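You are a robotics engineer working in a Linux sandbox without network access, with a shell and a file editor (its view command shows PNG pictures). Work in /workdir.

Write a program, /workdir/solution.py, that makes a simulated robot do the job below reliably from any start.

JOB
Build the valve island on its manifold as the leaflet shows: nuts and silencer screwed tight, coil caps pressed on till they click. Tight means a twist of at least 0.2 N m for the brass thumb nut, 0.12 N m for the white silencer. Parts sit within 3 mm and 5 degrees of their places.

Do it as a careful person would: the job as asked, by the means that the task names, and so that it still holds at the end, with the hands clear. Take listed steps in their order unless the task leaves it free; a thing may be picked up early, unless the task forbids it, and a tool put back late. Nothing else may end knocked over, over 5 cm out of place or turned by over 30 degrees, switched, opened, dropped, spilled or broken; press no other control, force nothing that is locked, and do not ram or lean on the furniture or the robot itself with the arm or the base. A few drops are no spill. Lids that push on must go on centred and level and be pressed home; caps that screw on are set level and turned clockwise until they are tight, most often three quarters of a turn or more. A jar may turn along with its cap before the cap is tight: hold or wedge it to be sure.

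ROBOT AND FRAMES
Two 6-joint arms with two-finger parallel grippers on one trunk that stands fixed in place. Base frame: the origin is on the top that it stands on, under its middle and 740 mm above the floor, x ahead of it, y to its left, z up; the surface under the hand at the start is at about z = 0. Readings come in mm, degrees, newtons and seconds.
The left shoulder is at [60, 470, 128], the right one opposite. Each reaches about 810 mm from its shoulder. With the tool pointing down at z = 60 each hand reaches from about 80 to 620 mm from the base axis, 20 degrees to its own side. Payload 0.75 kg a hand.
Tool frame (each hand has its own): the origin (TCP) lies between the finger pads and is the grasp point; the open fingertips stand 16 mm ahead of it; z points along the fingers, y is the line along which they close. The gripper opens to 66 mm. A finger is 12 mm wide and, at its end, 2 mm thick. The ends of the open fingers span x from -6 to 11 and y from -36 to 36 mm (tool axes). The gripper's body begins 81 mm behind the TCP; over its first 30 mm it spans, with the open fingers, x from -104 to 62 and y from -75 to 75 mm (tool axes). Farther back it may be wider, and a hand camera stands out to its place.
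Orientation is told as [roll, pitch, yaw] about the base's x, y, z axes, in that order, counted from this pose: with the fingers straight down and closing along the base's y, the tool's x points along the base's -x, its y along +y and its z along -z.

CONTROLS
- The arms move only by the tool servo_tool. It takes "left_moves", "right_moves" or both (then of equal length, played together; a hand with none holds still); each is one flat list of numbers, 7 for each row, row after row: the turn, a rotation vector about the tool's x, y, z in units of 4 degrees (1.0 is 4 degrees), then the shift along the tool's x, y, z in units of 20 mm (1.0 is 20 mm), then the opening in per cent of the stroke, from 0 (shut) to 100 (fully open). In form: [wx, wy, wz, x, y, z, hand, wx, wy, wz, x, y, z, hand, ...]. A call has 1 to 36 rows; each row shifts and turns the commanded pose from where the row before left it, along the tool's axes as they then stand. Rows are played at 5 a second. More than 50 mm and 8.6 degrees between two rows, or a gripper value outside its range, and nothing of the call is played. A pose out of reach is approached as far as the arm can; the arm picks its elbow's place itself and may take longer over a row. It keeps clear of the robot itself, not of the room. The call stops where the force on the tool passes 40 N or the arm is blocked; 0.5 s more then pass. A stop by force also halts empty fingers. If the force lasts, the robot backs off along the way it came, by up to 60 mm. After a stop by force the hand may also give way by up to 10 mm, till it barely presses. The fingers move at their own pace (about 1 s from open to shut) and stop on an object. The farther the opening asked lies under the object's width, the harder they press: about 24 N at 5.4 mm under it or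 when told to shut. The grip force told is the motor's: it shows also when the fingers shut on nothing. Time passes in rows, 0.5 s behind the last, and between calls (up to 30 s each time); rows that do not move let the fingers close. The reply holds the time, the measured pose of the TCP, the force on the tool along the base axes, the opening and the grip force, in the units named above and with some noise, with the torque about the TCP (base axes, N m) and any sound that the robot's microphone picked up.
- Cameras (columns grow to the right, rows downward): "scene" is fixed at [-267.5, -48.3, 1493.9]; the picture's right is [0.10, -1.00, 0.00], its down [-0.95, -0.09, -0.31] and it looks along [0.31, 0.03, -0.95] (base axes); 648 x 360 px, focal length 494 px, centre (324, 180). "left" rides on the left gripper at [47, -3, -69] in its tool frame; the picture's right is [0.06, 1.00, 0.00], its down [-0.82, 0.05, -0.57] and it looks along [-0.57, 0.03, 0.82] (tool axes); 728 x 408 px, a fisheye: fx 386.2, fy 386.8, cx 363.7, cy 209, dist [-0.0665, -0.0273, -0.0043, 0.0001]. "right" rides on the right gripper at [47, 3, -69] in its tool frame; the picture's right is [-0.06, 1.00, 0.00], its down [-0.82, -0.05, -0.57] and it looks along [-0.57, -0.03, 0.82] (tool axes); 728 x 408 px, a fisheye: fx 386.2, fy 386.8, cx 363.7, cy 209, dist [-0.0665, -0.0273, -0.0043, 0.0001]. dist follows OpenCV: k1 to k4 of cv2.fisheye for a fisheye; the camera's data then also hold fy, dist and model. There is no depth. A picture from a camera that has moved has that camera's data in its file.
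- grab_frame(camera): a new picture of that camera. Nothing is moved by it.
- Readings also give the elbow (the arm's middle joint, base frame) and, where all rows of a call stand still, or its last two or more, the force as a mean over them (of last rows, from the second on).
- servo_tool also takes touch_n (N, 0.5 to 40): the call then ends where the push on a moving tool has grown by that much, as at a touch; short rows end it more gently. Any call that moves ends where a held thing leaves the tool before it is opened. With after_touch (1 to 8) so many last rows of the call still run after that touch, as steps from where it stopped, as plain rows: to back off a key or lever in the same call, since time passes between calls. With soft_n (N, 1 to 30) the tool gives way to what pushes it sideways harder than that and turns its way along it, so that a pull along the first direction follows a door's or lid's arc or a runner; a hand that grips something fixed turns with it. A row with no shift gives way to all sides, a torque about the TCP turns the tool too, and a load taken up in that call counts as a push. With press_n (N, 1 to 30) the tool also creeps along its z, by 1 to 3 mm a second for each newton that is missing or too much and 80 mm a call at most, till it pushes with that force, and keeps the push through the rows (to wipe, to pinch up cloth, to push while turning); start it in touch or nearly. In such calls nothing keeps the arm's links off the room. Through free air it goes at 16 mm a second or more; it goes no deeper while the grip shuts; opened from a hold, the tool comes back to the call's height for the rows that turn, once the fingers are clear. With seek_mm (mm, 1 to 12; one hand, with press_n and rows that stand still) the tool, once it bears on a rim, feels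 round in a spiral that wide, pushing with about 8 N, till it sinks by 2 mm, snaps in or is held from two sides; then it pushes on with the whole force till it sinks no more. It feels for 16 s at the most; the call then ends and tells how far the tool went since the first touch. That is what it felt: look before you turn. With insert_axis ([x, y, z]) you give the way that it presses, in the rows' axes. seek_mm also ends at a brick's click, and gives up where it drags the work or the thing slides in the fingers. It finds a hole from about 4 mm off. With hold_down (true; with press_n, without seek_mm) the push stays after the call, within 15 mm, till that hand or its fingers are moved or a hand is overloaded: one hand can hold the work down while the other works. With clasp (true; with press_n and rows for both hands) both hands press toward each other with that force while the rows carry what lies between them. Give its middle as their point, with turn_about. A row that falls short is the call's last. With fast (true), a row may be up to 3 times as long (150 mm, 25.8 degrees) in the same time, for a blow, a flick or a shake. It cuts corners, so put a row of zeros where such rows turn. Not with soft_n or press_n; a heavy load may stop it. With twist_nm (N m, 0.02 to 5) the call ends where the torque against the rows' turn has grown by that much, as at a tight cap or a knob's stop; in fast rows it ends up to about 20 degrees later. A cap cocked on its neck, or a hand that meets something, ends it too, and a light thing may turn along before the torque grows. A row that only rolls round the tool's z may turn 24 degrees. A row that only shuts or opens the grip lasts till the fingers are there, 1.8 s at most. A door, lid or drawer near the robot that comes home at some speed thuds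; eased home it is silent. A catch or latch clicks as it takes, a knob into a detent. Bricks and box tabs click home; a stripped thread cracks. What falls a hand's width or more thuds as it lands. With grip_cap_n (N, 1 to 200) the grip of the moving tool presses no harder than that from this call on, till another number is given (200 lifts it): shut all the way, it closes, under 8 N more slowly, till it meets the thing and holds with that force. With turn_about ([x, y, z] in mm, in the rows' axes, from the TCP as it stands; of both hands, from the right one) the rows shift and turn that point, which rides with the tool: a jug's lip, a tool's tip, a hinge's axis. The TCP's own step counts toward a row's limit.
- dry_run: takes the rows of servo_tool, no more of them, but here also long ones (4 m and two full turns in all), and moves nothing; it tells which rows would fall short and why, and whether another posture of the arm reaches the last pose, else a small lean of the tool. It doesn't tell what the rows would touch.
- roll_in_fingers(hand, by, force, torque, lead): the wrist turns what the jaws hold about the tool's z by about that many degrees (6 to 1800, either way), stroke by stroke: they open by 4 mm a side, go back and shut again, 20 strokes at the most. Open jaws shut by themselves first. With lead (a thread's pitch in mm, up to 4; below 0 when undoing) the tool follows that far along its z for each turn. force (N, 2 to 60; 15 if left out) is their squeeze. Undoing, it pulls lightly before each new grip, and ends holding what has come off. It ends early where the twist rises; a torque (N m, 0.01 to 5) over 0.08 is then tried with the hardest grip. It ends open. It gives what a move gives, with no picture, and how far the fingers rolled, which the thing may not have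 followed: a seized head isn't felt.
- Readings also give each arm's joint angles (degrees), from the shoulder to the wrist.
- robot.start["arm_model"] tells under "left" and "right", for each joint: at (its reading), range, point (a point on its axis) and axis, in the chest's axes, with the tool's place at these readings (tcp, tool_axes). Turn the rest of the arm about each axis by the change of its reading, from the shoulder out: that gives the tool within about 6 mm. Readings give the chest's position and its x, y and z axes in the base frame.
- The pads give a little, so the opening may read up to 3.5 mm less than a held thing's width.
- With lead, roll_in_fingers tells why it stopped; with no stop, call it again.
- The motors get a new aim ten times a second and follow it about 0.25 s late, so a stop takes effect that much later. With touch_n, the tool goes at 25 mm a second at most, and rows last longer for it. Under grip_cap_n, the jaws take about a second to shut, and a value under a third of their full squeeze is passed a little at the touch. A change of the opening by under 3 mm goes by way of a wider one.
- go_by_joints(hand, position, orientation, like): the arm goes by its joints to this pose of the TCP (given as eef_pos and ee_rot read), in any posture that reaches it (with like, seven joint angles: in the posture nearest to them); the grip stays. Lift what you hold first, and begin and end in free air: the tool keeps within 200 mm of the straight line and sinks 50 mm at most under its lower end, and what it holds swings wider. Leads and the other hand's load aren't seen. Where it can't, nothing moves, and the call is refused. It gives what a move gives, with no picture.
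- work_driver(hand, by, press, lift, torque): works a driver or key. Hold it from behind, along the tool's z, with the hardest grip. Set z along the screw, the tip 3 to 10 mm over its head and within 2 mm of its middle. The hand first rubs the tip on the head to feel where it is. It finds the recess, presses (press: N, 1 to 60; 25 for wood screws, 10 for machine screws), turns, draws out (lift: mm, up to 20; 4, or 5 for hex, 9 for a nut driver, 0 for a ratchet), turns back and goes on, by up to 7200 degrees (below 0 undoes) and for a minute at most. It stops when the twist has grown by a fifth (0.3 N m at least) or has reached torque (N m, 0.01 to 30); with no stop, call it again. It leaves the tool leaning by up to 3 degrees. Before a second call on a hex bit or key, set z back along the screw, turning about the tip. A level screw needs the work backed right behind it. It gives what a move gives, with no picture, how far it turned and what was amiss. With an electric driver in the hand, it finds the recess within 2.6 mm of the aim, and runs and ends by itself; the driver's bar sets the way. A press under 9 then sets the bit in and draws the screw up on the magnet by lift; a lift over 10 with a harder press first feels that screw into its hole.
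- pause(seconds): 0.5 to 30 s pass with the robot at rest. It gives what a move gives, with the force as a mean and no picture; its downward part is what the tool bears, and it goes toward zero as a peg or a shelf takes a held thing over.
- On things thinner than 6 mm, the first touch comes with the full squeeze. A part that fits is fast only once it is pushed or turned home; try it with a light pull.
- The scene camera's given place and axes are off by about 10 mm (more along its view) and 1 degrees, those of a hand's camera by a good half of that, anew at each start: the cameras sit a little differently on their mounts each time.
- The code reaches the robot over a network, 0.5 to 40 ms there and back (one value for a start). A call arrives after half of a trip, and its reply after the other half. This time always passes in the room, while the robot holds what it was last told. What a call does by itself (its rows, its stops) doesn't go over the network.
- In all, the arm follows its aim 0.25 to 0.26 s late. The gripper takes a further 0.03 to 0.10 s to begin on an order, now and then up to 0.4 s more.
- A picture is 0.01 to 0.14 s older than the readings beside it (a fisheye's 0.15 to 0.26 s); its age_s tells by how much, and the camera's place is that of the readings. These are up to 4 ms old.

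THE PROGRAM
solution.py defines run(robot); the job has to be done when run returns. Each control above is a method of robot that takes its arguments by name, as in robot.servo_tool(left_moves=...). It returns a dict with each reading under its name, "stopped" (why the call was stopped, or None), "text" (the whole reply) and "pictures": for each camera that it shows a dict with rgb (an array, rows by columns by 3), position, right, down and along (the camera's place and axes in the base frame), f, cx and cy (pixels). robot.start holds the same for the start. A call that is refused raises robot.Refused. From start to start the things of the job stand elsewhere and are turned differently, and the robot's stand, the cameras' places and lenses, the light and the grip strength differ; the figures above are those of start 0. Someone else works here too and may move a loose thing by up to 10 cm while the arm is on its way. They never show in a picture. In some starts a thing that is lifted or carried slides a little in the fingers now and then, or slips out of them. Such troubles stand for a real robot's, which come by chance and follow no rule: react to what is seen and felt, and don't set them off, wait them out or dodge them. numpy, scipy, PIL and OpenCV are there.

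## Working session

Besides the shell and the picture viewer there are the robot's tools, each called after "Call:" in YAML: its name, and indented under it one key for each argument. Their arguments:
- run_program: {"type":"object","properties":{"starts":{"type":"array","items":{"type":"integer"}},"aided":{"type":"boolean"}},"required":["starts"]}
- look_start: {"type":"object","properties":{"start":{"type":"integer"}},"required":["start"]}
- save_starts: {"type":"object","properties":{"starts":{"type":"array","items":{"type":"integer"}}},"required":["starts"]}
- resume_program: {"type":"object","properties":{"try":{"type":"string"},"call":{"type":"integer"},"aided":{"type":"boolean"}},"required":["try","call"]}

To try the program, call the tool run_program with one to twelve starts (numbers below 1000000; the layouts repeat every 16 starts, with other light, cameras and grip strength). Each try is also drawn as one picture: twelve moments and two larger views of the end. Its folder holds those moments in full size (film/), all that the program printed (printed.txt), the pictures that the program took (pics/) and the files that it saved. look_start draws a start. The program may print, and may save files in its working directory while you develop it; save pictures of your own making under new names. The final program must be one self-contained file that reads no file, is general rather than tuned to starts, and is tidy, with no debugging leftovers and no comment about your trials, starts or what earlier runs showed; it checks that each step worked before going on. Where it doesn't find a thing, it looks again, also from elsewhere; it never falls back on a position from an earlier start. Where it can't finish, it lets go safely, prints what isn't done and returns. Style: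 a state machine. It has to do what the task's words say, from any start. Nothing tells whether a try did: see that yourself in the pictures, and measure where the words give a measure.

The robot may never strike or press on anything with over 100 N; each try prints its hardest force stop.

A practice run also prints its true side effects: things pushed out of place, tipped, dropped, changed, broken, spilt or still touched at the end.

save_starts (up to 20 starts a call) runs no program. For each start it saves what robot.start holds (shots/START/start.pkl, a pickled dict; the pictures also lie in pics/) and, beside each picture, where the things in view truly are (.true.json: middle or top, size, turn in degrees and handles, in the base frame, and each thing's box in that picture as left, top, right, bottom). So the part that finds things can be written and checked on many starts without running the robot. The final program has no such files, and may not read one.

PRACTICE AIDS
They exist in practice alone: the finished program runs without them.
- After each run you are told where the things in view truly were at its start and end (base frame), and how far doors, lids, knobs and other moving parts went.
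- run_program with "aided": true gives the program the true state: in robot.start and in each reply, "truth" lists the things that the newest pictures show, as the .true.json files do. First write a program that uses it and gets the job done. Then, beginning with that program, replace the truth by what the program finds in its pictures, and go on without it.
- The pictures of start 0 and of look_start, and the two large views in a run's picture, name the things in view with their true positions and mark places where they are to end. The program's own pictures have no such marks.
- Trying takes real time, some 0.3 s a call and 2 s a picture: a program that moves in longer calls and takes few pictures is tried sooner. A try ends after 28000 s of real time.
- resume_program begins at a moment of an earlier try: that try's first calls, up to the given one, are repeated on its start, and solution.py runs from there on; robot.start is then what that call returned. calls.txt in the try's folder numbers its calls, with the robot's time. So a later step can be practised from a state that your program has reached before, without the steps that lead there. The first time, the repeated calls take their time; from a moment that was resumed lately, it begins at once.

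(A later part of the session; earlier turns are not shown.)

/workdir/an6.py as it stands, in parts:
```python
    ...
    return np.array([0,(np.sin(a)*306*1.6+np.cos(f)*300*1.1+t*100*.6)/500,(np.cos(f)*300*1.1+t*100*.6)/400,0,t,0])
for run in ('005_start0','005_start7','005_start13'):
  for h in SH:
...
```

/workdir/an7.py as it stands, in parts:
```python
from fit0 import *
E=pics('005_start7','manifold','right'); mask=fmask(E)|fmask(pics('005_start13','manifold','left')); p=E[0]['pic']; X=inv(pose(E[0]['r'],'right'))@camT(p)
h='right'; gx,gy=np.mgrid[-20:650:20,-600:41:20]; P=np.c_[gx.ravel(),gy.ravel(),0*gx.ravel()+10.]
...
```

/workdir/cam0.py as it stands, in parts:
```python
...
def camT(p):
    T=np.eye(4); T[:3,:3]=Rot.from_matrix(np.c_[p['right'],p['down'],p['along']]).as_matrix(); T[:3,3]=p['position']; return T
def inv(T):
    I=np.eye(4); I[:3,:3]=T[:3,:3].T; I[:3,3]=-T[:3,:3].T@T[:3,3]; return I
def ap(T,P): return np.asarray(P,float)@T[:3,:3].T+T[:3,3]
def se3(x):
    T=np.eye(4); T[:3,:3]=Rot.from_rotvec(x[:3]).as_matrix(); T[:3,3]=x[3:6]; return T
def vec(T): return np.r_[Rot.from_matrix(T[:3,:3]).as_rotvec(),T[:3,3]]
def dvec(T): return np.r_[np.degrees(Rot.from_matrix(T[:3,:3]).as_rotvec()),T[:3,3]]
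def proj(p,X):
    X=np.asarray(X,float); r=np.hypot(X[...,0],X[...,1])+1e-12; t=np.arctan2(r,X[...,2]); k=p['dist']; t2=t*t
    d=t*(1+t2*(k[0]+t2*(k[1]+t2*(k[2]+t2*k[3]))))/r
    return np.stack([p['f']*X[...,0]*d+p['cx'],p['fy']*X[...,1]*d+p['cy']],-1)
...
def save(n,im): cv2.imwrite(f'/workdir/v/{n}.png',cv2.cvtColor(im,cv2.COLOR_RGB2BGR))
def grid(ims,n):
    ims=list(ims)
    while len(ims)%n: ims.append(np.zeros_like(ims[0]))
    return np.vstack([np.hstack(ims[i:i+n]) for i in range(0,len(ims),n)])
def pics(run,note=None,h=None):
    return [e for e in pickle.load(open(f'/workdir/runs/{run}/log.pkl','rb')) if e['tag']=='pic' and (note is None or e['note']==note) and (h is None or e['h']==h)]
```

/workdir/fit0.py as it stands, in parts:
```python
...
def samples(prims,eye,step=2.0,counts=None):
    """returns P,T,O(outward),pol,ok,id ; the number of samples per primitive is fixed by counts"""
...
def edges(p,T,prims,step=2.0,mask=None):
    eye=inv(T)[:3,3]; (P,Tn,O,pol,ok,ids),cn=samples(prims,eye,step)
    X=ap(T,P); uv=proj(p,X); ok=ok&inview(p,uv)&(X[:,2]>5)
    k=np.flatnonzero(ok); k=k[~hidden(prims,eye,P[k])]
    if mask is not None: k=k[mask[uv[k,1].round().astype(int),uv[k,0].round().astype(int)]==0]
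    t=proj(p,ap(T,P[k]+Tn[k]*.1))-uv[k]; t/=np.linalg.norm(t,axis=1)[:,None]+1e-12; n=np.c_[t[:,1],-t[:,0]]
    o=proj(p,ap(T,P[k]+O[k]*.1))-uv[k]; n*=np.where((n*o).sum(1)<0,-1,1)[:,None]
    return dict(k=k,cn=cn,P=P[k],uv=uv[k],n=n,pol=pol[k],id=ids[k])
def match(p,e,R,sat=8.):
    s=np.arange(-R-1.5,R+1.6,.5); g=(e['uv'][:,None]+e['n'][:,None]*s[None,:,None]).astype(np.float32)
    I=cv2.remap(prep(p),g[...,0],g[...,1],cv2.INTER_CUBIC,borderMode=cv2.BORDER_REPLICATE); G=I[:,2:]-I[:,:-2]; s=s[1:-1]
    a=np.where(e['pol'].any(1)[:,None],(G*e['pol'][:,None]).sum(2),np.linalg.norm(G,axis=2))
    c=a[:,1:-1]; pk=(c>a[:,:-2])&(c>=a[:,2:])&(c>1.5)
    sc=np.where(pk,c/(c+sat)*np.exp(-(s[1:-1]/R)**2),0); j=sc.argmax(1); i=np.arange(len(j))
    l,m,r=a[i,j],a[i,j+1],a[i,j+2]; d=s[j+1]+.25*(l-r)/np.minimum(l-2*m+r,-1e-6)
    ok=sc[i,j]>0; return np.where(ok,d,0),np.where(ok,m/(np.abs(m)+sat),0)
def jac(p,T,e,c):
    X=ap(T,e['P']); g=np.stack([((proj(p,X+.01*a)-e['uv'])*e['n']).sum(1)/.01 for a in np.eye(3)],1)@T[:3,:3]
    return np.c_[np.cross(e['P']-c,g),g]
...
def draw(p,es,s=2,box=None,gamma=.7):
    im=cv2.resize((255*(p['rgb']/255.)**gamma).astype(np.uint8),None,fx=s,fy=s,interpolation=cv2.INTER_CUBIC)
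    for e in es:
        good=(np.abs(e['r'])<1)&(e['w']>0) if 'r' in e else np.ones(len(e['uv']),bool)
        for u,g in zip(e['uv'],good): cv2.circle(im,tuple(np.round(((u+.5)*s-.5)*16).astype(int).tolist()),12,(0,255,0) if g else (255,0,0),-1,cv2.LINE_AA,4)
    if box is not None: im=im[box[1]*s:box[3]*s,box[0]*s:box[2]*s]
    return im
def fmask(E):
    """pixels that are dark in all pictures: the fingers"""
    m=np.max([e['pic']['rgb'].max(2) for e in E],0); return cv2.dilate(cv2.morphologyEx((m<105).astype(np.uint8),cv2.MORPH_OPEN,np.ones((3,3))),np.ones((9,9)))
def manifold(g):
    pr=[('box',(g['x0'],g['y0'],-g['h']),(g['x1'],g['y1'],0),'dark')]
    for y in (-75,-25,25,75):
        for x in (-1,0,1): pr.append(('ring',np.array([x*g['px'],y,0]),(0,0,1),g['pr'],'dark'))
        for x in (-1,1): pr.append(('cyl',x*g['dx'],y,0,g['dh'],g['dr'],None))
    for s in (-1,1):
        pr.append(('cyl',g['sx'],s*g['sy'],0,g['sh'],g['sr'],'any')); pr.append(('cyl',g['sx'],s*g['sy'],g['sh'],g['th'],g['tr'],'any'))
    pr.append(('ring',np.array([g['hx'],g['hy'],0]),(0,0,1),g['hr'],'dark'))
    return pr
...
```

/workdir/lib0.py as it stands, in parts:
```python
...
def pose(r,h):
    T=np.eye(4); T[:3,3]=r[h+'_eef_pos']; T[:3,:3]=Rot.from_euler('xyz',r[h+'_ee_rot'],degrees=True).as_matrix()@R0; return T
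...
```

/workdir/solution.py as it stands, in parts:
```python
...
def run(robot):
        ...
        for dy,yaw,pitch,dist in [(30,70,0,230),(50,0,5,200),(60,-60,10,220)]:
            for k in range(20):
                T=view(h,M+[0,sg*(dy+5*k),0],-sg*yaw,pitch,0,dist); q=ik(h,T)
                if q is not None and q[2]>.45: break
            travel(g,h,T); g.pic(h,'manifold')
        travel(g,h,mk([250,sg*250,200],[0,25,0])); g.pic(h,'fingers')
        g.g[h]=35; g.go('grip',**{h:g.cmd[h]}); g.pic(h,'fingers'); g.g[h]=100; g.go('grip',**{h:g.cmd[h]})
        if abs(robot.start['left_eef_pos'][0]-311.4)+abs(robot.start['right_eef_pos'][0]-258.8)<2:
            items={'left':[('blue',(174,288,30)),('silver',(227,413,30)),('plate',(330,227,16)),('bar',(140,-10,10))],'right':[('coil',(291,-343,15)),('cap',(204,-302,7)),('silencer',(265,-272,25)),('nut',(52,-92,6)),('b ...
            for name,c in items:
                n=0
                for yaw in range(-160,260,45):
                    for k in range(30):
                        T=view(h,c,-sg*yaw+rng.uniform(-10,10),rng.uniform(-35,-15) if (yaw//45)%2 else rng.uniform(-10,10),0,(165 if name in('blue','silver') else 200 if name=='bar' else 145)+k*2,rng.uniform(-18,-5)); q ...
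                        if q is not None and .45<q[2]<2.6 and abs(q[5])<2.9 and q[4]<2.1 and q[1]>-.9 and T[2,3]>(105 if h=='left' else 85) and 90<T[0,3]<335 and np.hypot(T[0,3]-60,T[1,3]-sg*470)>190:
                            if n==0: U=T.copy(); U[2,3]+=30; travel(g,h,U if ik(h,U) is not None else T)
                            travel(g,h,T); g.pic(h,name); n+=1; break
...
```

View /workdir/v/a.png

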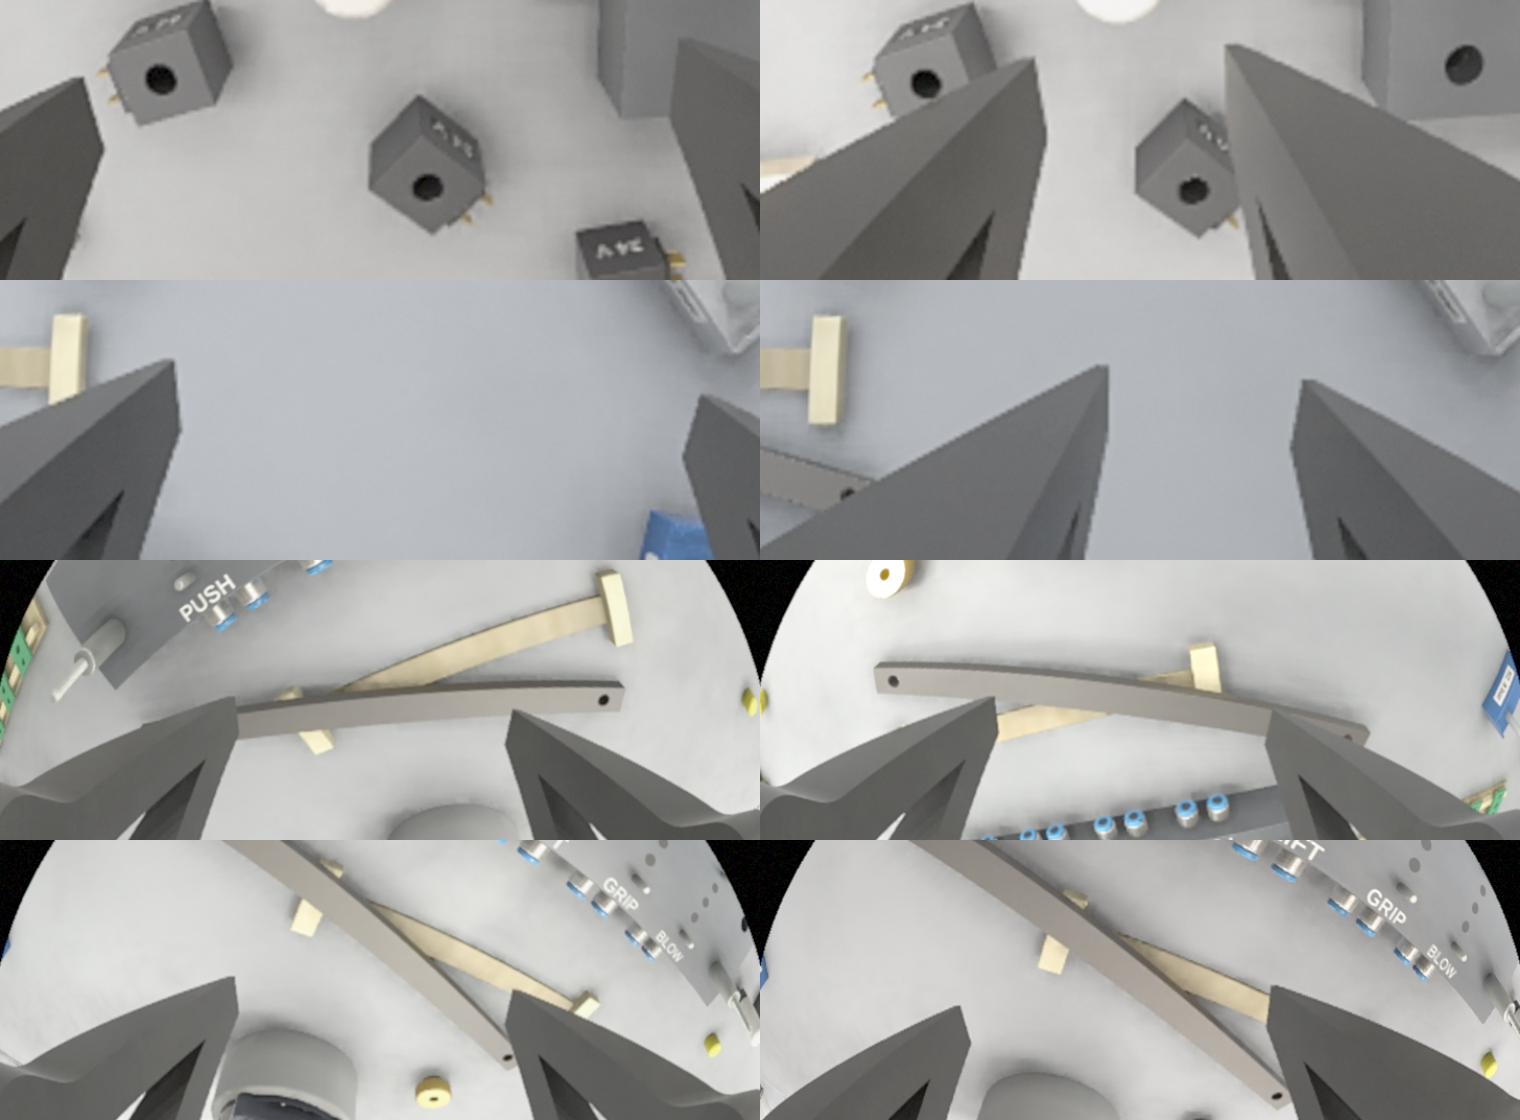

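```bash
cd /workdir; cat > an8.py <<'E'
from fit0 import *
def fing(g,w):
    pr=[]
    for s in (-1,1):
        y=s*(w/2+g['y0'])
        pr+=[('line',(g['xa']-.7,y,g['za']),(g['xb']+.7,y,g['zb']),(0,0,1),'dark'),
             ('line',(g['xb']-.3,y,g['zb']-1),(g['xc'],y+s*g['yc'],-25),(-1,0,0),'dark'),
             ('line',(g['xe'],y+s*g['t0'],14),(g['xd'],y+s*g['t1'],-12),(1,s,0),'dark')]
    return pr
g=dict(y0=0,xa=6,xb=-6,za=16,zb=16,xc=-22,yc=0,xe=6.8,t0=2.5,xd=17,t1=12)
S=[]
for run in ['005_start0','005_start7','005_start13']+[f'006_start{i}' for i in (1,2,3,4,5,6,8,9,10,11)]:
    for h in SH:
        E=[e for e in pics(run,'fingers',h) if e['r'][h+'_width']>15]; X0=inv(pose(E[0]['r'],h))@camT(E[0]['pic'])
        S.append(dict(run=run,h=h,X0=X0,T=inv(X0),E=[(e['pic'],e['r'][h+'_width']) for e in E]))
def tsearch(s):
    D=np.mgrid[-12:13:1,-12:13:1,-16:17:2].reshape(3,-1).T; tot=0
    for p,w in s['E'][:2]:
        im=cv2.GaussianBlur(p['rgb'].astype(np.float32).mean(2),(0,0),2.5); gx=cv2.Sobel(im,-1,1,0)/8; gy=cv2.Sobel(im,-1,0,1)/8
        e=edges(p,s['T'],fing(g,w),3); uv=proj(p,ap(s['T'],e['P'][None]+D[:,None])).astype(np.float32)
        v=cv2.remap(gx,uv[...,0],uv[...,1],1)*e['n'][:,0]+cv2.remap(gy,uv[...,0],uv[...,1],1)*e['n'][:,1]; tot=tot+(v/(abs(v)+3)).mean(1)
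    s['T']=s['T']@se3(np.r_[0,0,0,D[tot.argmax()]])
free=['y0','xa','zb','xc','xe','t0','xd','t1']
for rep in range(2):
  for s in S: s['T']=inv(s['X0']); tsearch(s)
  for R in (20,14,10,8,6,4,3,2,2):
    m=len(free); n=len(S); A=np.zeros((m+6*n,)*2); b=np.zeros(m+6*n)
    for i,s in enumerate(S):
        s['es']=[]; idx=np.r_[:m,m+6*i:m+6*i+6]
        for p,w in s['E']:
            gg=lambda g:fing({**g,'xb':-g['xa']},w)
            e=edges(p,s['T'],gg(g),1); d,wt=match(p,e,R); J=jac(p,s['T'],e,np.zeros(3)); eye=inv(s['T'])[:3,3]
            K=np.array([((proj(p,ap(s['T'],samples(gg({**g,k:g[k]+.01}),eye,1,e['cn'])[0][0][e['k']]))-e['uv'])*e['n']).sum(1)/.01 for k in free]).T
            J=np.c_[K,J]; ww=wt/(1+(d/(R/2))**2)**2; A[np.ix_(idx,idx)]+=J.T@(J*ww[:,None]); b[idx]+=J.T@(ww*d); e.update(r=d,w=wt); s['es'].append(e)
        x0=vec(s['X0']@s['T']); W=np.diag([1/np.radians(.6)**2]*3+[1/6**2]*3); A[m+6*i:m+6*i+6,m+6*i:m+6*i+6]+=W; b[m+6*i:m+6*i+6]-=W@x0
    x=np.linalg.solve(A+np.diag([.05]*m+[0]*6*n),b)
    for k,d in zip(free,x): g[k]+=d
    g['xb']=-g['xa']
    for i,s in enumerate(S): s['T']=s['T']@se3(x[m+6*i:m+6*i+6])
  print({k:round(float(v),2) for k,v in g.items()})
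for s in S: print(s['run'],s['h'],dvec(inv(s['X0'])@inv(s['T'])),np.median(np.abs(np.concatenate([e['r'] for e in s['es']]))).round(2))
save('a',grid([draw(s['E'][j][0],[s['es'][j]],2,(130,110,600,300)) for s in (S[0],S[1],S[4]) for j in (0,3)],2))
E
time python3 an8.py
```

```text
{'y0': 1.49, 'xa': 2.17, 'xb': -2.17, 'za': 16.0, 'zb': 20.09, 'xc': -10.15, 'yc': 0.0, 'xe': 12.69, 't0': 5.17, 'xd': 18.83, 't1': 14.04}
{'y0': 1.83, 'xa': 3.39, 'xb': -3.39, 'za': 16.0, 'zb': 20.12, 'xc': -11.25, 'yc': 0.0, 'xe': 9.34, 't0': 0.68, 'xd': 14.72, 't1': 11.28}
005_start0 left [0.23 0.21 0.36 1.51 0.27 0.47] 0.2
005_start0 right [ 0.23  0.96  0.2   4.29 -3.23 10.69] 0.18
005_start7 left [ 0.4  -0.68 -0.42  0.98  0.84 -5.38] 0.24
005_start7 right [ 0.33  0.13  0.29  0.76  2.41 -4.22] 0.19
005_start13 left [  0.52   0.2   -0.44   2.57   2.81 -10.23] 0.19
005_start13 right [ 0.17  0.34 -0.57 -1.68 -0.68  0.51] 0.31
006_start1 left [-0.63  0.62  0.22  4.09  0.93  3.23] 0.15
006_start1 right [-0.63 -1.7  -0.16  0.6   6.28 14.25] 0.27
006_start2 left [-0.65  0.44  0.09  0.41  8.46  6.58] 0.26
006_start2 right [ 0.12  0.44 -0.02 -0.33 -0.57  0.49] 0.15
006_start3 left [ 0.32 -1.34 -0.34 -4.13 -3.35 -0.51] 0.25
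006_start3 right [-0.73  0.54  0.84  2.56  4.81  2.73] 0.15
006_start4 left [-0.16 -0.2   0.18  1.67  3.18 10.63] 0.28
006_start4 right [-0.1  -1.09  0.06 -6.7   1.15 -3.71] 0.25
006_start5 left [ 0.54 -0.59 -0.64 -2.5  -1.26 -5.29] 0.16
006_start5 right [ 0.16  0.17  0.4  -2.01 -0.45  0.52] 0.17
006_start6 left [ 0.22 -0.94 -0.99 -2.74 -0.26 -0.64] 0.14
006_start6 right [-0.18  0.13  0.39  2.07 -2.07  2.81] 0.17
006_start8 left [ 0.65 -0.24 -0.11 -0.32 -1.26 -4.84] 0.13
006_start8 right [ 0.29  0.7   0.4   2.66 -0.92 -6.25] 0.17
006_start9 left [-0.58  0.45 -0.04  2.32 -0.83  2.65] 0.16
006_start9 right [ 0.23 -0.21  1.09 -3.72  3.62 -7.52] 0.15
006_start10 left [-0.64 -0.53  0.16 -4.38  2.51  6.21] 0.16
006_start10 right [ 0.37  0.56  0.01 -0.98 -5.78  6.25] 0.14
006_start11 left [  0.1    0.32  -0.59   2.39   3.45 -20.76] 0.16
006_start11 right [-0.35 -0.47 -0.49 -5.39  0.15  1.17] 0.15
real	0m33.137s
user	0m29.883s
sys	0m3.538s
```

View /workdir/v/a.png

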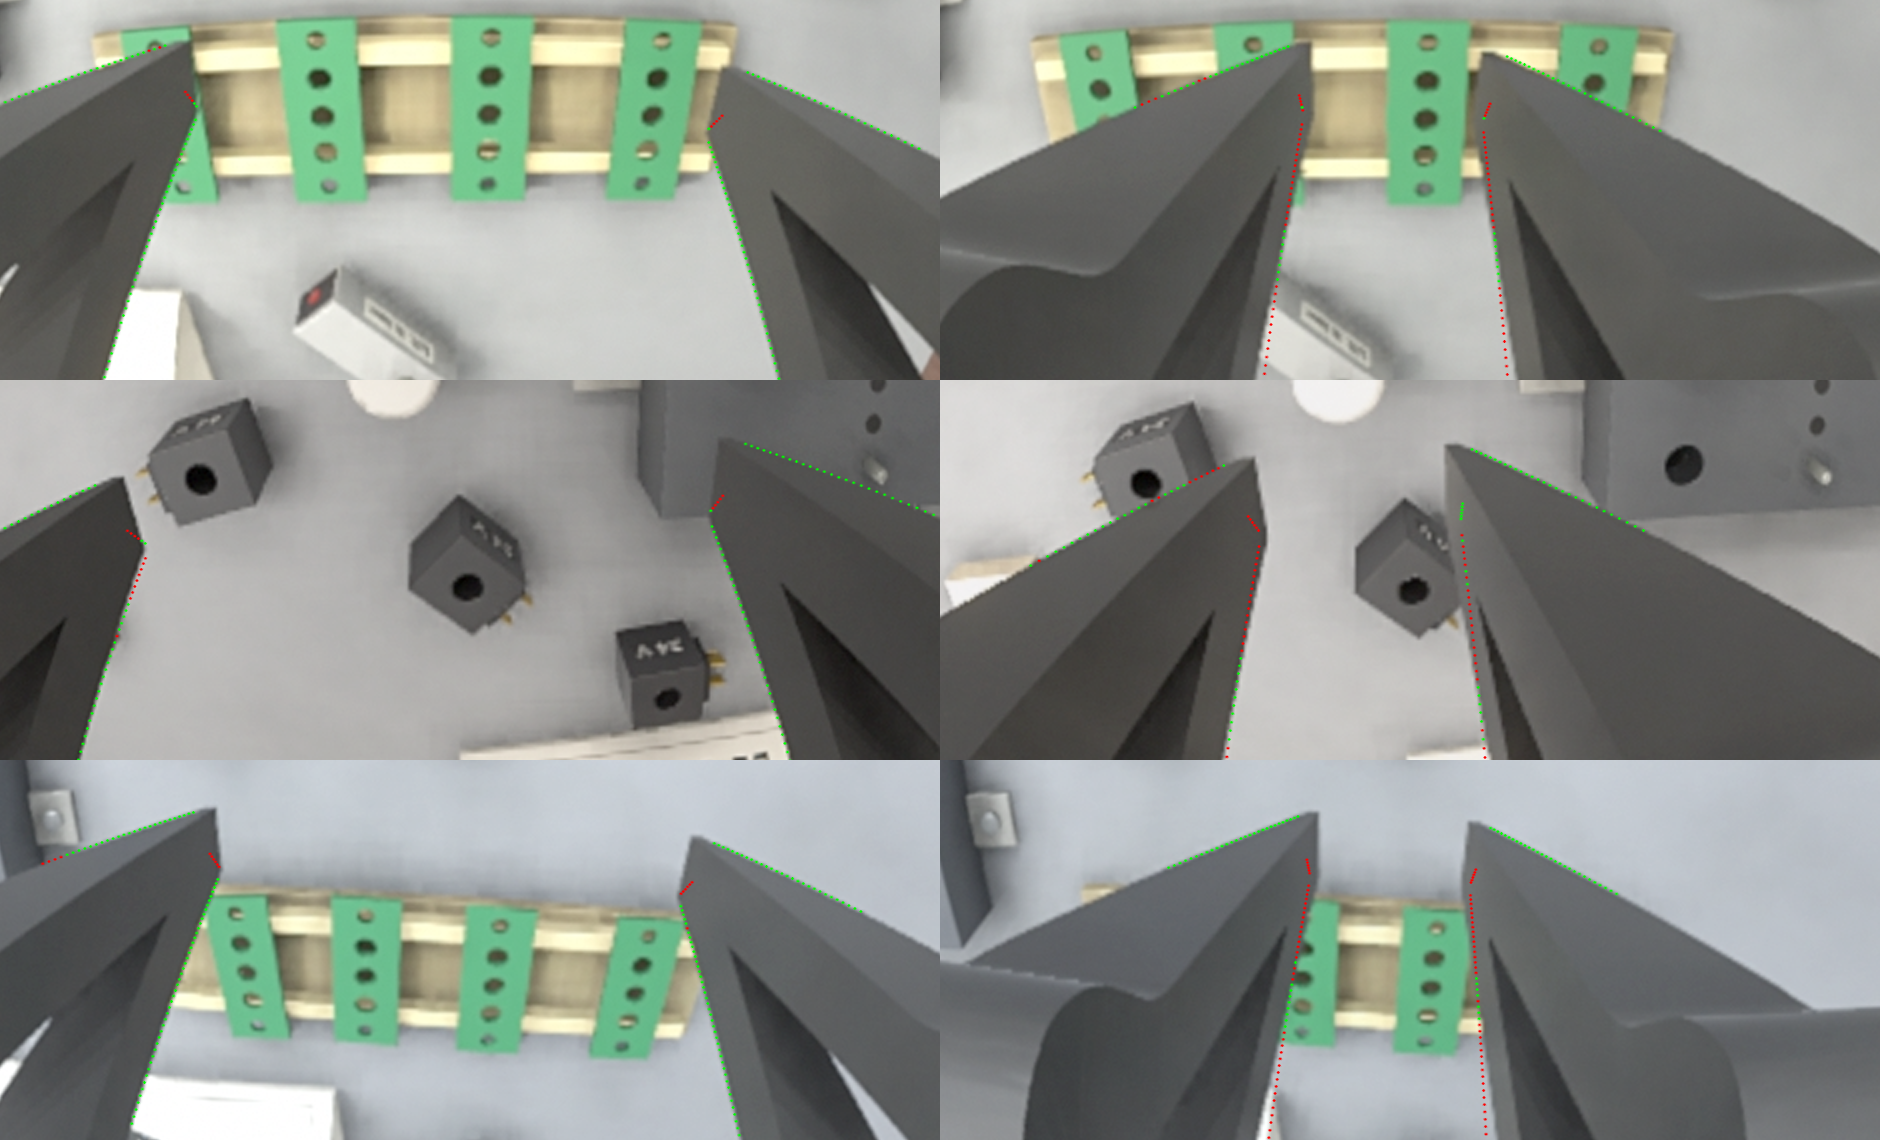

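```bash
cd /workdir; python3 - <<'E'
s=open('an8.py').read()
s=s.replace("g=dict(y0=0,xa=6,xb=-6,za=16,zb=16,xc=-22,yc=0,xe=6.8,t0=2.5,xd=17,t1=12)","g=dict(y0=0,xa=10,xb=-2,za=16,zb=16,xc=-11,yc=0,xe=10.5,t0=2.5,xd=15,t1=12)")
s=s.replace("free=['y0','xa','zb','xc','xe','t0','xd','t1']","free=['y0','xa','xb','za','zb','xc','yc','xe','t0','xd','t1']").replace("fing({**g,'xb':-g['xa']},w)","fing(g,w)").replace("    g['xb']=-g['xa']\n","")
s=s.replace("(g['xa']-.7,y,g['za']),(g['xb']+.7,y,g['zb'])","(9,y,g['za']),(-1.,y,g['zb'])").replace("(g['xb']-.3,y,g['zb']-1)","(g['xb'],y,14)").replace("'y0','xa',","'y0',").replace("-16:17:2","-22:23:2").replace("(20,14,10,8,6,4,3,2,2)","(10,8,6,4,3,2,2,2,2)")
s=s.replace("for s in S: print(","for s in S[:9]: print(")+"\npickle.dump((g,[(s['run'],s['h'],s['X0'],s['T']) for s in S]),open('v/fing.pkl','wb'))\nprint(np.mean([dvec(inv(s['X0'])@inv(s['T'])) for s in S],0),np.std([dvec(inv(s['X0'])@inv(s['T'])) for s in S],0))"
open('an8.py','w').write(s)
E
python3 an8.py
```

```text
{'y0': -0.02, 'xa': 10.0, 'xb': -0.31, 'za': 14.51, 'zb': 14.42, 'xc': -14.67, 'yc': 4.0, 'xe': 9.83, 't0': 1.95, 'xd': 14.89, 't1': 13.51}
{'y0': -0.01, 'xa': 10.0, 'xb': -0.25, 'za': 14.51, 'zb': 14.41, 'xc': -14.62, 'yc': 4.0, 'xe': 9.88, 't0': 1.97, 'xd': 14.95, 't1': 13.48}
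005_start0 left [ 0.24  0.52  0.44  1.06  0.25 -0.57] 0.2
005_start0 right [ 0.19  0.31  0.04  5.14 -3.31  9.62] 0.18
005_start7 left [ 0.17 -0.24 -0.29  0.3   0.43 -6.38] 0.24
005_start7 right [ 0.19 -0.48  0.13  1.73  2.14 -5.18] 0.16
005_start13 left [  0.21   0.42  -0.37   2.24   2.29 -11.35] 0.18
005_start13 right [-0.08  0.   -0.65 -1.2  -1.15 -0.19] 0.29
006_start1 left [-0.44  0.54  0.22  4.26  1.18  2.13] 0.17
006_start1 right [-0.25 -0.96  0.02 -0.44  6.64 13.48] 0.24
006_start2 left [-0.25  0.97  0.32 -0.36  8.98  5.53] 0.13
[-0.01  0.04  0.02 -0.41  0.67 -0.95] [0.27 0.45 0.41 3.41 3.22 7.15]
```

View /workdir/v/a.png

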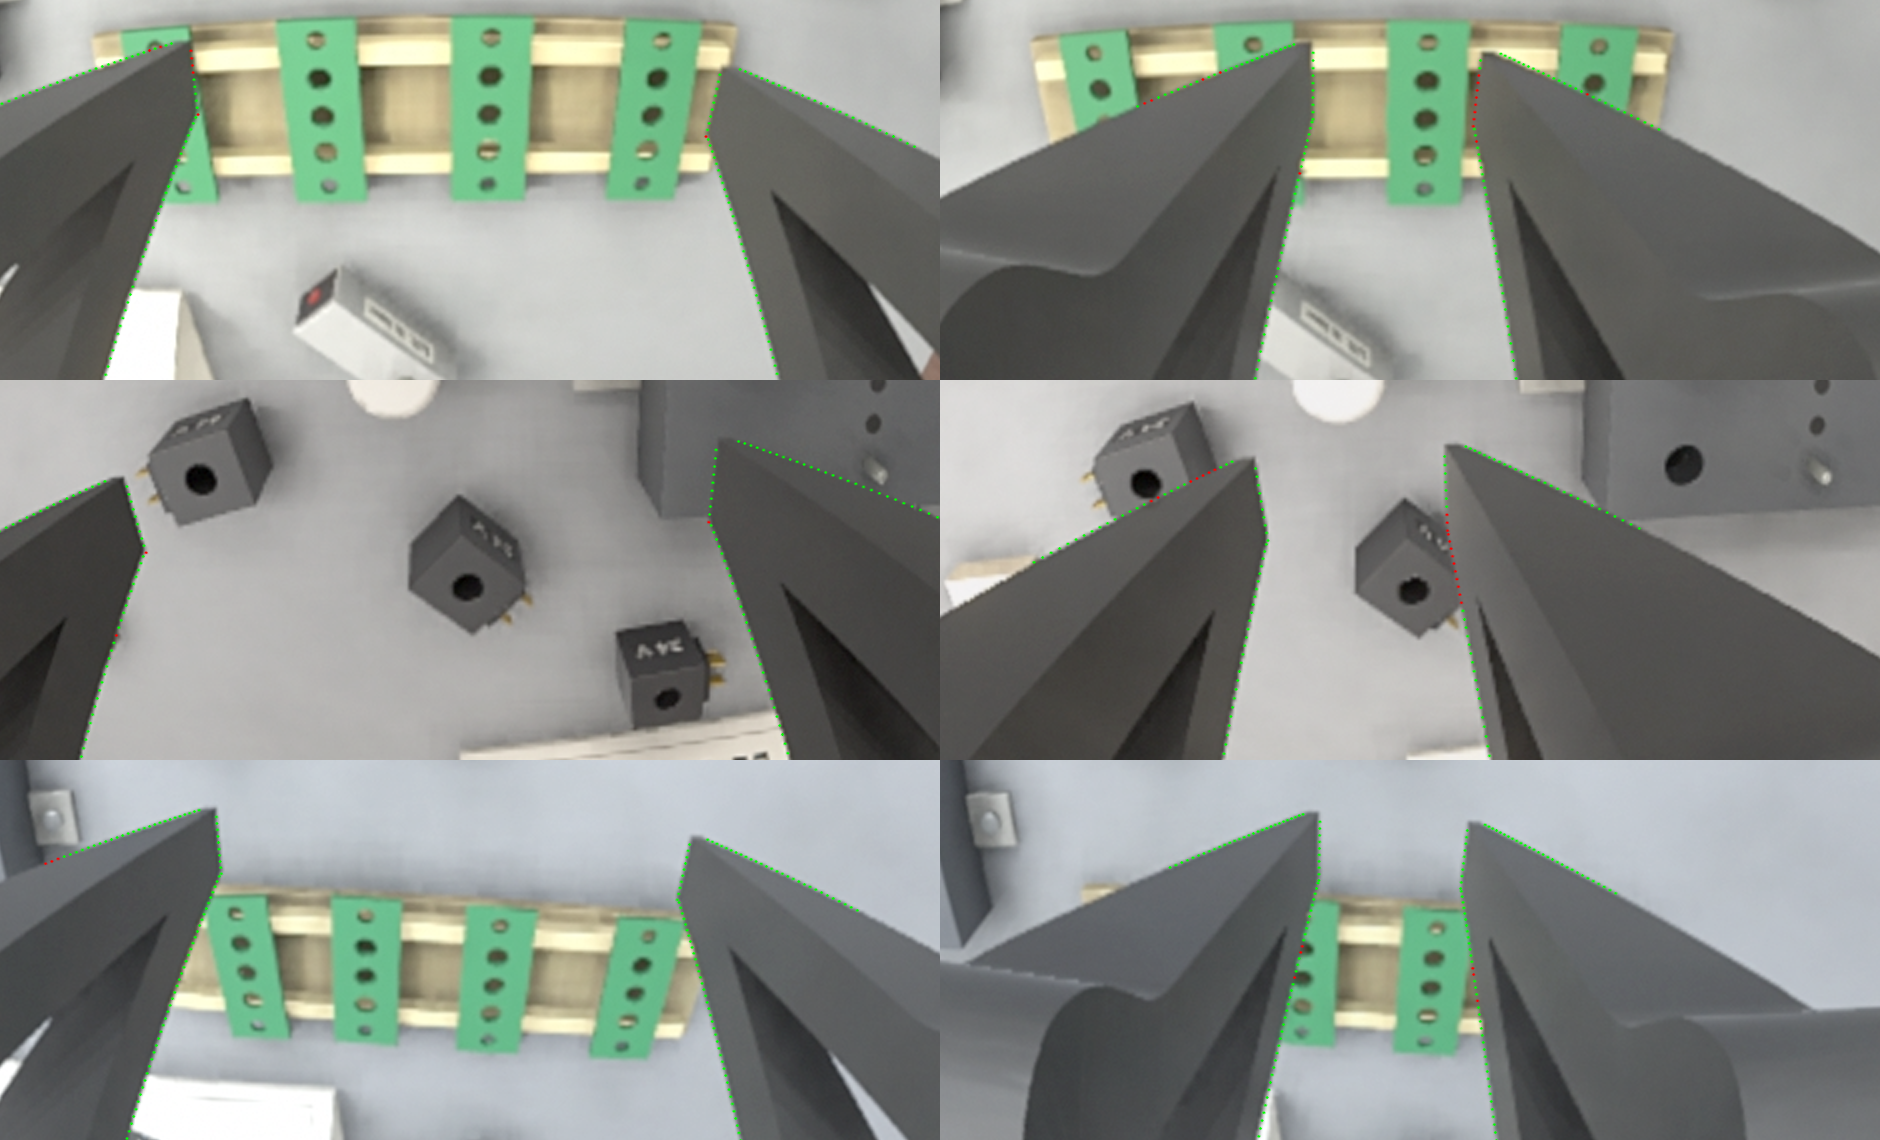

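```bash
cd /workdir
cat > an9.py <<'E'
from fit0 import *
V=pickle.load(open('v/V3.pkl','rb')); CAL={}
for h in SH:
    W=[v for v in V if v['run']=='005_start0' and v['h']==h]; X0=se3(np.mean([vec(inv(pose(v['r'],h))@camT(v['p'])) for v in W],0))
    def cam(x,q,h=h,X0=X0): return se3(np.r_[0,0,0,x[:3]])@fk(h,q+x[3:9]/57.3)@X0@se3(np.r_[x[9:12]/57.3,x[12:15]])
    def err(x):
        out=[]
        for v in W:
            Ts=v['T'].copy(); Ts[:3,3]*=.96; D=inv(cam(x,ik(h,pose(v['r'],h))))@se3([0,0,0,270,-55,31])@inv(Ts); out.append(dvec(D)*[4,4,4,.7,.7,.7])
        return np.r_[np.ravel(out),x*([.05]*3+[1,3,3,.2,.2,.2,2,2,2,.2,.2,.1])]
    x=least_squares(err,np.zeros(15),loss='soft_l1').x; CAL[h]=(x,X0); print(h,x)
pickle.dump(CAL,open('v/cal0.pkl','wb'))
E
python3 an9.py
cat > an10.py <<'E'
from fit0 import *
import sys
CAL=pickle.load(open('v/cal0.pkl','rb'))
def cam(h,r): x,X0=CAL[h]; return se3(np.r_[0,0,0,x[:3]])@fk(h,ik(h,pose(r,h))+x[3:9]/57.3)@X0@se3(np.r_[x[9:12]/57.3,x[12:15]])
A3=lambda *a:np.array(a,float); Z=(0,0,1)
def valve(g,pol='blue'): return [('box',(-g['l'],-g['w'],g['z0']),(g['l'],g['w'],g['h']),pol),('box',(g['rx'],-g['w'],g['h']),(g['l'],g['w'],g['rh']),pol),('cyl',g['tx'],0,g['h'],g['th'],g['tr'],'any')]
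def plate(g): return [('box',(-g['l'],-g['w'],0),(g['l'],g['w'],3),'green')]+[('ring',A3(x,0,3),Z,r,'any') for x,r in((0,g['r']),(g['px'],g['r']),(-g['px'],g['r']),(g['dx'],g['dr']),(-g['dx'],g['dr']))]
def coil(g): return [('box',(g['x0'],-g['w'],g['z0']),(g['x1'],g['w'],g['h']),'dark'),('ring',A3(0,0,g['h']),Z,g['r'],'dark'),('box',(g['x0']-g['pt'],-g['pw'],g['p0']),(g['x0'],g['pw'],g['p1']),'dark')]+[('box',(g['bx'],s*g['by']-.4,g['b0']),(g['x0']-g['pt'],s*g['by']+.4,g['b1']),'brass') for s in(-1,1)]
def cap(g): return [('cyl',0,0,g['z0'],g['h'],g['r'],'yellow'),('ring',A3(0,0,g['h2']),Z,g['r2'],'any')]
def nut(g): return [('cyl',0,0,g['z0'],g['h'],g['r'],'brass'),('ring',A3(0,0,g['h']),Z,g['r2'],'dark')]
def sil(g): return [('cyl',0,0,g['z0'],g['h'],g['r'],'any'),('ring',A3(0,0,g['h2']),Z,g['r2'],'any')]
def bar(g): return [('box',(-g['w'],-g['l'],0),(g['w'],g['l'],g['h']),'dark')]+[('ring',A3(0,s*g['hy'],g['h']),Z,g['r'],'dark') for s in(-1,1)]
J={'blue':(valve,dict(l=35,w=13,z0=0,h=24,rx=33,rh=27,tx=18,th=62,tr=4),(174,288,0),range(0,360,10)),
 'silver':(lambda g:valve(g,'any'),dict(l=35,w=13,z0=0,h=24,rx=33,rh=27,tx=18,th=62,tr=4),(227,413,0),range(0,360,10)),
 'plate':(plate,dict(l=35,w=13,r=4,px=14,dx=28,dr=3),(330,227,14),(0,)),
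 'coil':(coil,dict(x0=-14,x1=13,w=13,z0=0,h=30,r=4.7,pt=3,pw=10,p0=5,p1=25,bx=-26,by=5,b0=15,b1=21),(291,-349,0),range(0,360,10)),
 'cap':(cap,dict(z0=0,h=13,r=9.5,h2=14,r2=8.3),(204,-302,0),(0,)),'nut':(nut,dict(z0=5,h=14,r=11,r2=3),(42,-95,0),(0,)),
 'silencer':(sil,dict(z0=18,h=52,r=11,h2=54,r2=9),(262,-275,0),(0,)),'bar':(bar,dict(w=8,l=134,h=8,hy=120,r=3.6),(140,-10,6),(-22,))}
ims=[]
for name in sys.argv[1:]:
    build,g,c,yaws=J[name]; E=pics('006_start0',name); free=list(g); m=len(free); n=len(E); MK={h:fmask(pics('005_start0','manifold',h)) for h in SH}
    C=[cam(e['h'],e['r']) for e in E]; masks=[MK[e['h']] for e in E]
    GR=[]
    for e in E:
        im=cv2.GaussianBlur(e['pic']['rgb'].astype(np.float32),(0,0),3); GR.append((cv2.Sobel(im,-1,1,0)/8,cv2.Sobel(im,-1,0,1)/8))
    D=np.mgrid[-16:17:1.5,-16:17:1.5,0:1].reshape(3,-1).T; best=(-9,)
    for y in yaws:
        O=se3([0,0,np.radians(y),*c]); tot=0
        for e,Cc,(gx,gy),mk_ in zip(E,C,GR,masks):
            ed=edges(e['pic'],inv(Cc)@O,build(g),4,mk_); uv=proj(e['pic'],ap(inv(Cc),ap(O,ed['P'])[None]+D[:,None])).astype(np.float32)
            G=cv2.remap(gx,uv[...,0],uv[...,1],1)*ed['n'][:,:1]+cv2.remap(gy,uv[...,0],uv[...,1],1)*ed['n'][:,1:]
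            v=np.where(ed['pol'].any(1),(G*ed['pol']).sum(2),np.linalg.norm(G,axis=2)*.5); tot=tot+(v/(abs(v)+2)).mean(1)
        if tot.max()>best[0]: best=(tot.max(),se3([0,0,np.radians(y),*(c+D[tot.argmax()])]))
    O=best[1]; eps=np.zeros((n,6)); g0=dict(g); rnd=name in('cap','nut','silencer')
    for R in (12,10,8,6,5,4,3,3,2,2,2):
        N=m+6+6*n; A=np.zeros((N,N)); b=np.zeros(N); es=[]
        for i,(e,Cc) in enumerate(zip(E,C)):
            p=e['pic']; T=inv(Cc)@O@se3(eps[i]); ed=edges(p,T,build(g),1,masks[i]); d,wt=match(p,ed,R); Jp=jac(p,T,ed,np.zeros(3)); eye=inv(T)[:3,3]
            K=np.array([((proj(p,ap(T,samples(build({**g,k:g[k]+.01}),eye,1,ed['cn'])[0][0][ed['k']]))-ed['uv'])*ed['n']).sum(1)/.01 for k in free]).T
            Ja=np.c_[K,Jp,Jp]; idx=np.r_[:m+6,m+6+6*i:m+12+6*i]; ww=wt/(1+(d/(R/2))**2)**2; A[np.ix_(idx,idx)]+=Ja.T@(Ja*ww[:,None]); b[idx]+=Ja.T@(ww*d); ed.update(r=d,w=wt); es.append(ed)
            W=np.array([1/np.radians(.2)**2]*3+[1/.6**2]*3); k=idx[-6:]; A[k,k]+=W; b[k]-=W*eps[i]
        A[range(m),range(m)]+=.1; k=np.arange(m,m+6); A[k,k]+=[1e3 if name=='bar' else 1e9,1e3 if name=='bar' else 1e9,1e9 if rnd else 1,.01,.01,.01 if name in('bar','plate') else 1e5]
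        x=np.linalg.solve(A,b)
        for k,d in zip(free,x): g[k]+=d
        O=O@se3(x[m:m+6]); eps+=x[m+6:].reshape(n,6)
    print(name,{k:round(float(v),2) for k,v in g.items()},dvec(O),eps[:,3:].std(0))
    for i in (1,2,3):
        u,v=proj(E[i]['pic'],(inv(C[i])@O@[0,0,15,1])[:3]).astype(int); im=draw(E[i]['pic'],[es[i]],2); ims.append(cv2.getRectSubPix(im,(400,400),(2.*u,2.*v)))
save('a',grid(ims,4))
E
python3 an10.py blue silver plate coil cap nut silencer bar
```

```text
left [ 1.03  0.27 -2.45 -0.11 -0.08  0.03  0.33  0.08  2.35 -0.06  0.47  0.31  0.56  0.63  1.31]
right [-0.48 -3.56 -3.14 -1.39 -0.02  0.04  4.42 -0.08 -1.77 -0.14  0.28  0.12  5.57 -2.61 10.22]
blue {'l': 34.77, 'w': 12.84, 'z0': -0.54, 'h': 22.25, 'rx': 32.21, 'rh': 25.52, 'tx': 17.05, 'th': 61.98, 'tr': 4.43} [  0.    -0.   -39.73 173.96 287.97  -0.  ] [0.33 0.3  0.34]
silver {'l': 35.84, 'w': 12.9, 'z0': 6.07, 'h': 22.11, 'rx': 33.08, 'rh': 22.28, 'tx': 16.13, 'th': 60.87, 'tr': 4.4} [  0.    -0.   170.41 226.53 412.55  -0.  ] [0.31 0.38 0.69]
plate {'l': 34.87, 'w': 12.89, 'r': 4.08, 'px': 14.06, 'dx': 28.03, 'dr': 3.17} [  0.    -0.    -0.01 330.61 226.8   12.39] [0.08 0.31 0.29]
coil {'x0': -13.92, 'x1': 13.78, 'w': 12.84, 'z0': -2.12, 'h': 27.68, 'r': 5.18, 'pt': 4.03, 'pw': 8.82, 'p0': 6.23, 'p1': 25.83, 'bx': -24.95, 'by': 5.05, 'b0': 14.29, 'b1': 19.84} [  -0.     -0.     99.95  290.23 -337.86   -0.  ] [0.22 0.31 0.31]
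cap {'z0': -2.09, 'h': 10.03, 'r': 9.45, 'h2': 10.06, 'r2': 9.52} [   0.     -0.      0.    204.4  -301.42   -0.  ] [0.2  0.43 0.25]
nut {'z0': 4.17, 'h': 13.85, 'r': 12.35, 'r2': 3.16} [  0.    -0.    -0.    39.27 -95.73  -0.  ] [0.1  0.34 0.16]
silencer {'z0': 14.99, 'h': 47.63, 'r': 11.48, 'h2': 49.39, 'r2': 10.06} [   0.     -0.     -0.    259.22 -274.73   -0.  ] [0.39 0.26 0.45]
bar {'w': 7.91, 'l': 133.72, 'h': 7.48, 'hy': 120.0, 'r': 3.54} [  2.74   0.28 -21.59 139.7   -8.96   5.49] [0.39 0.36 0.59]
```

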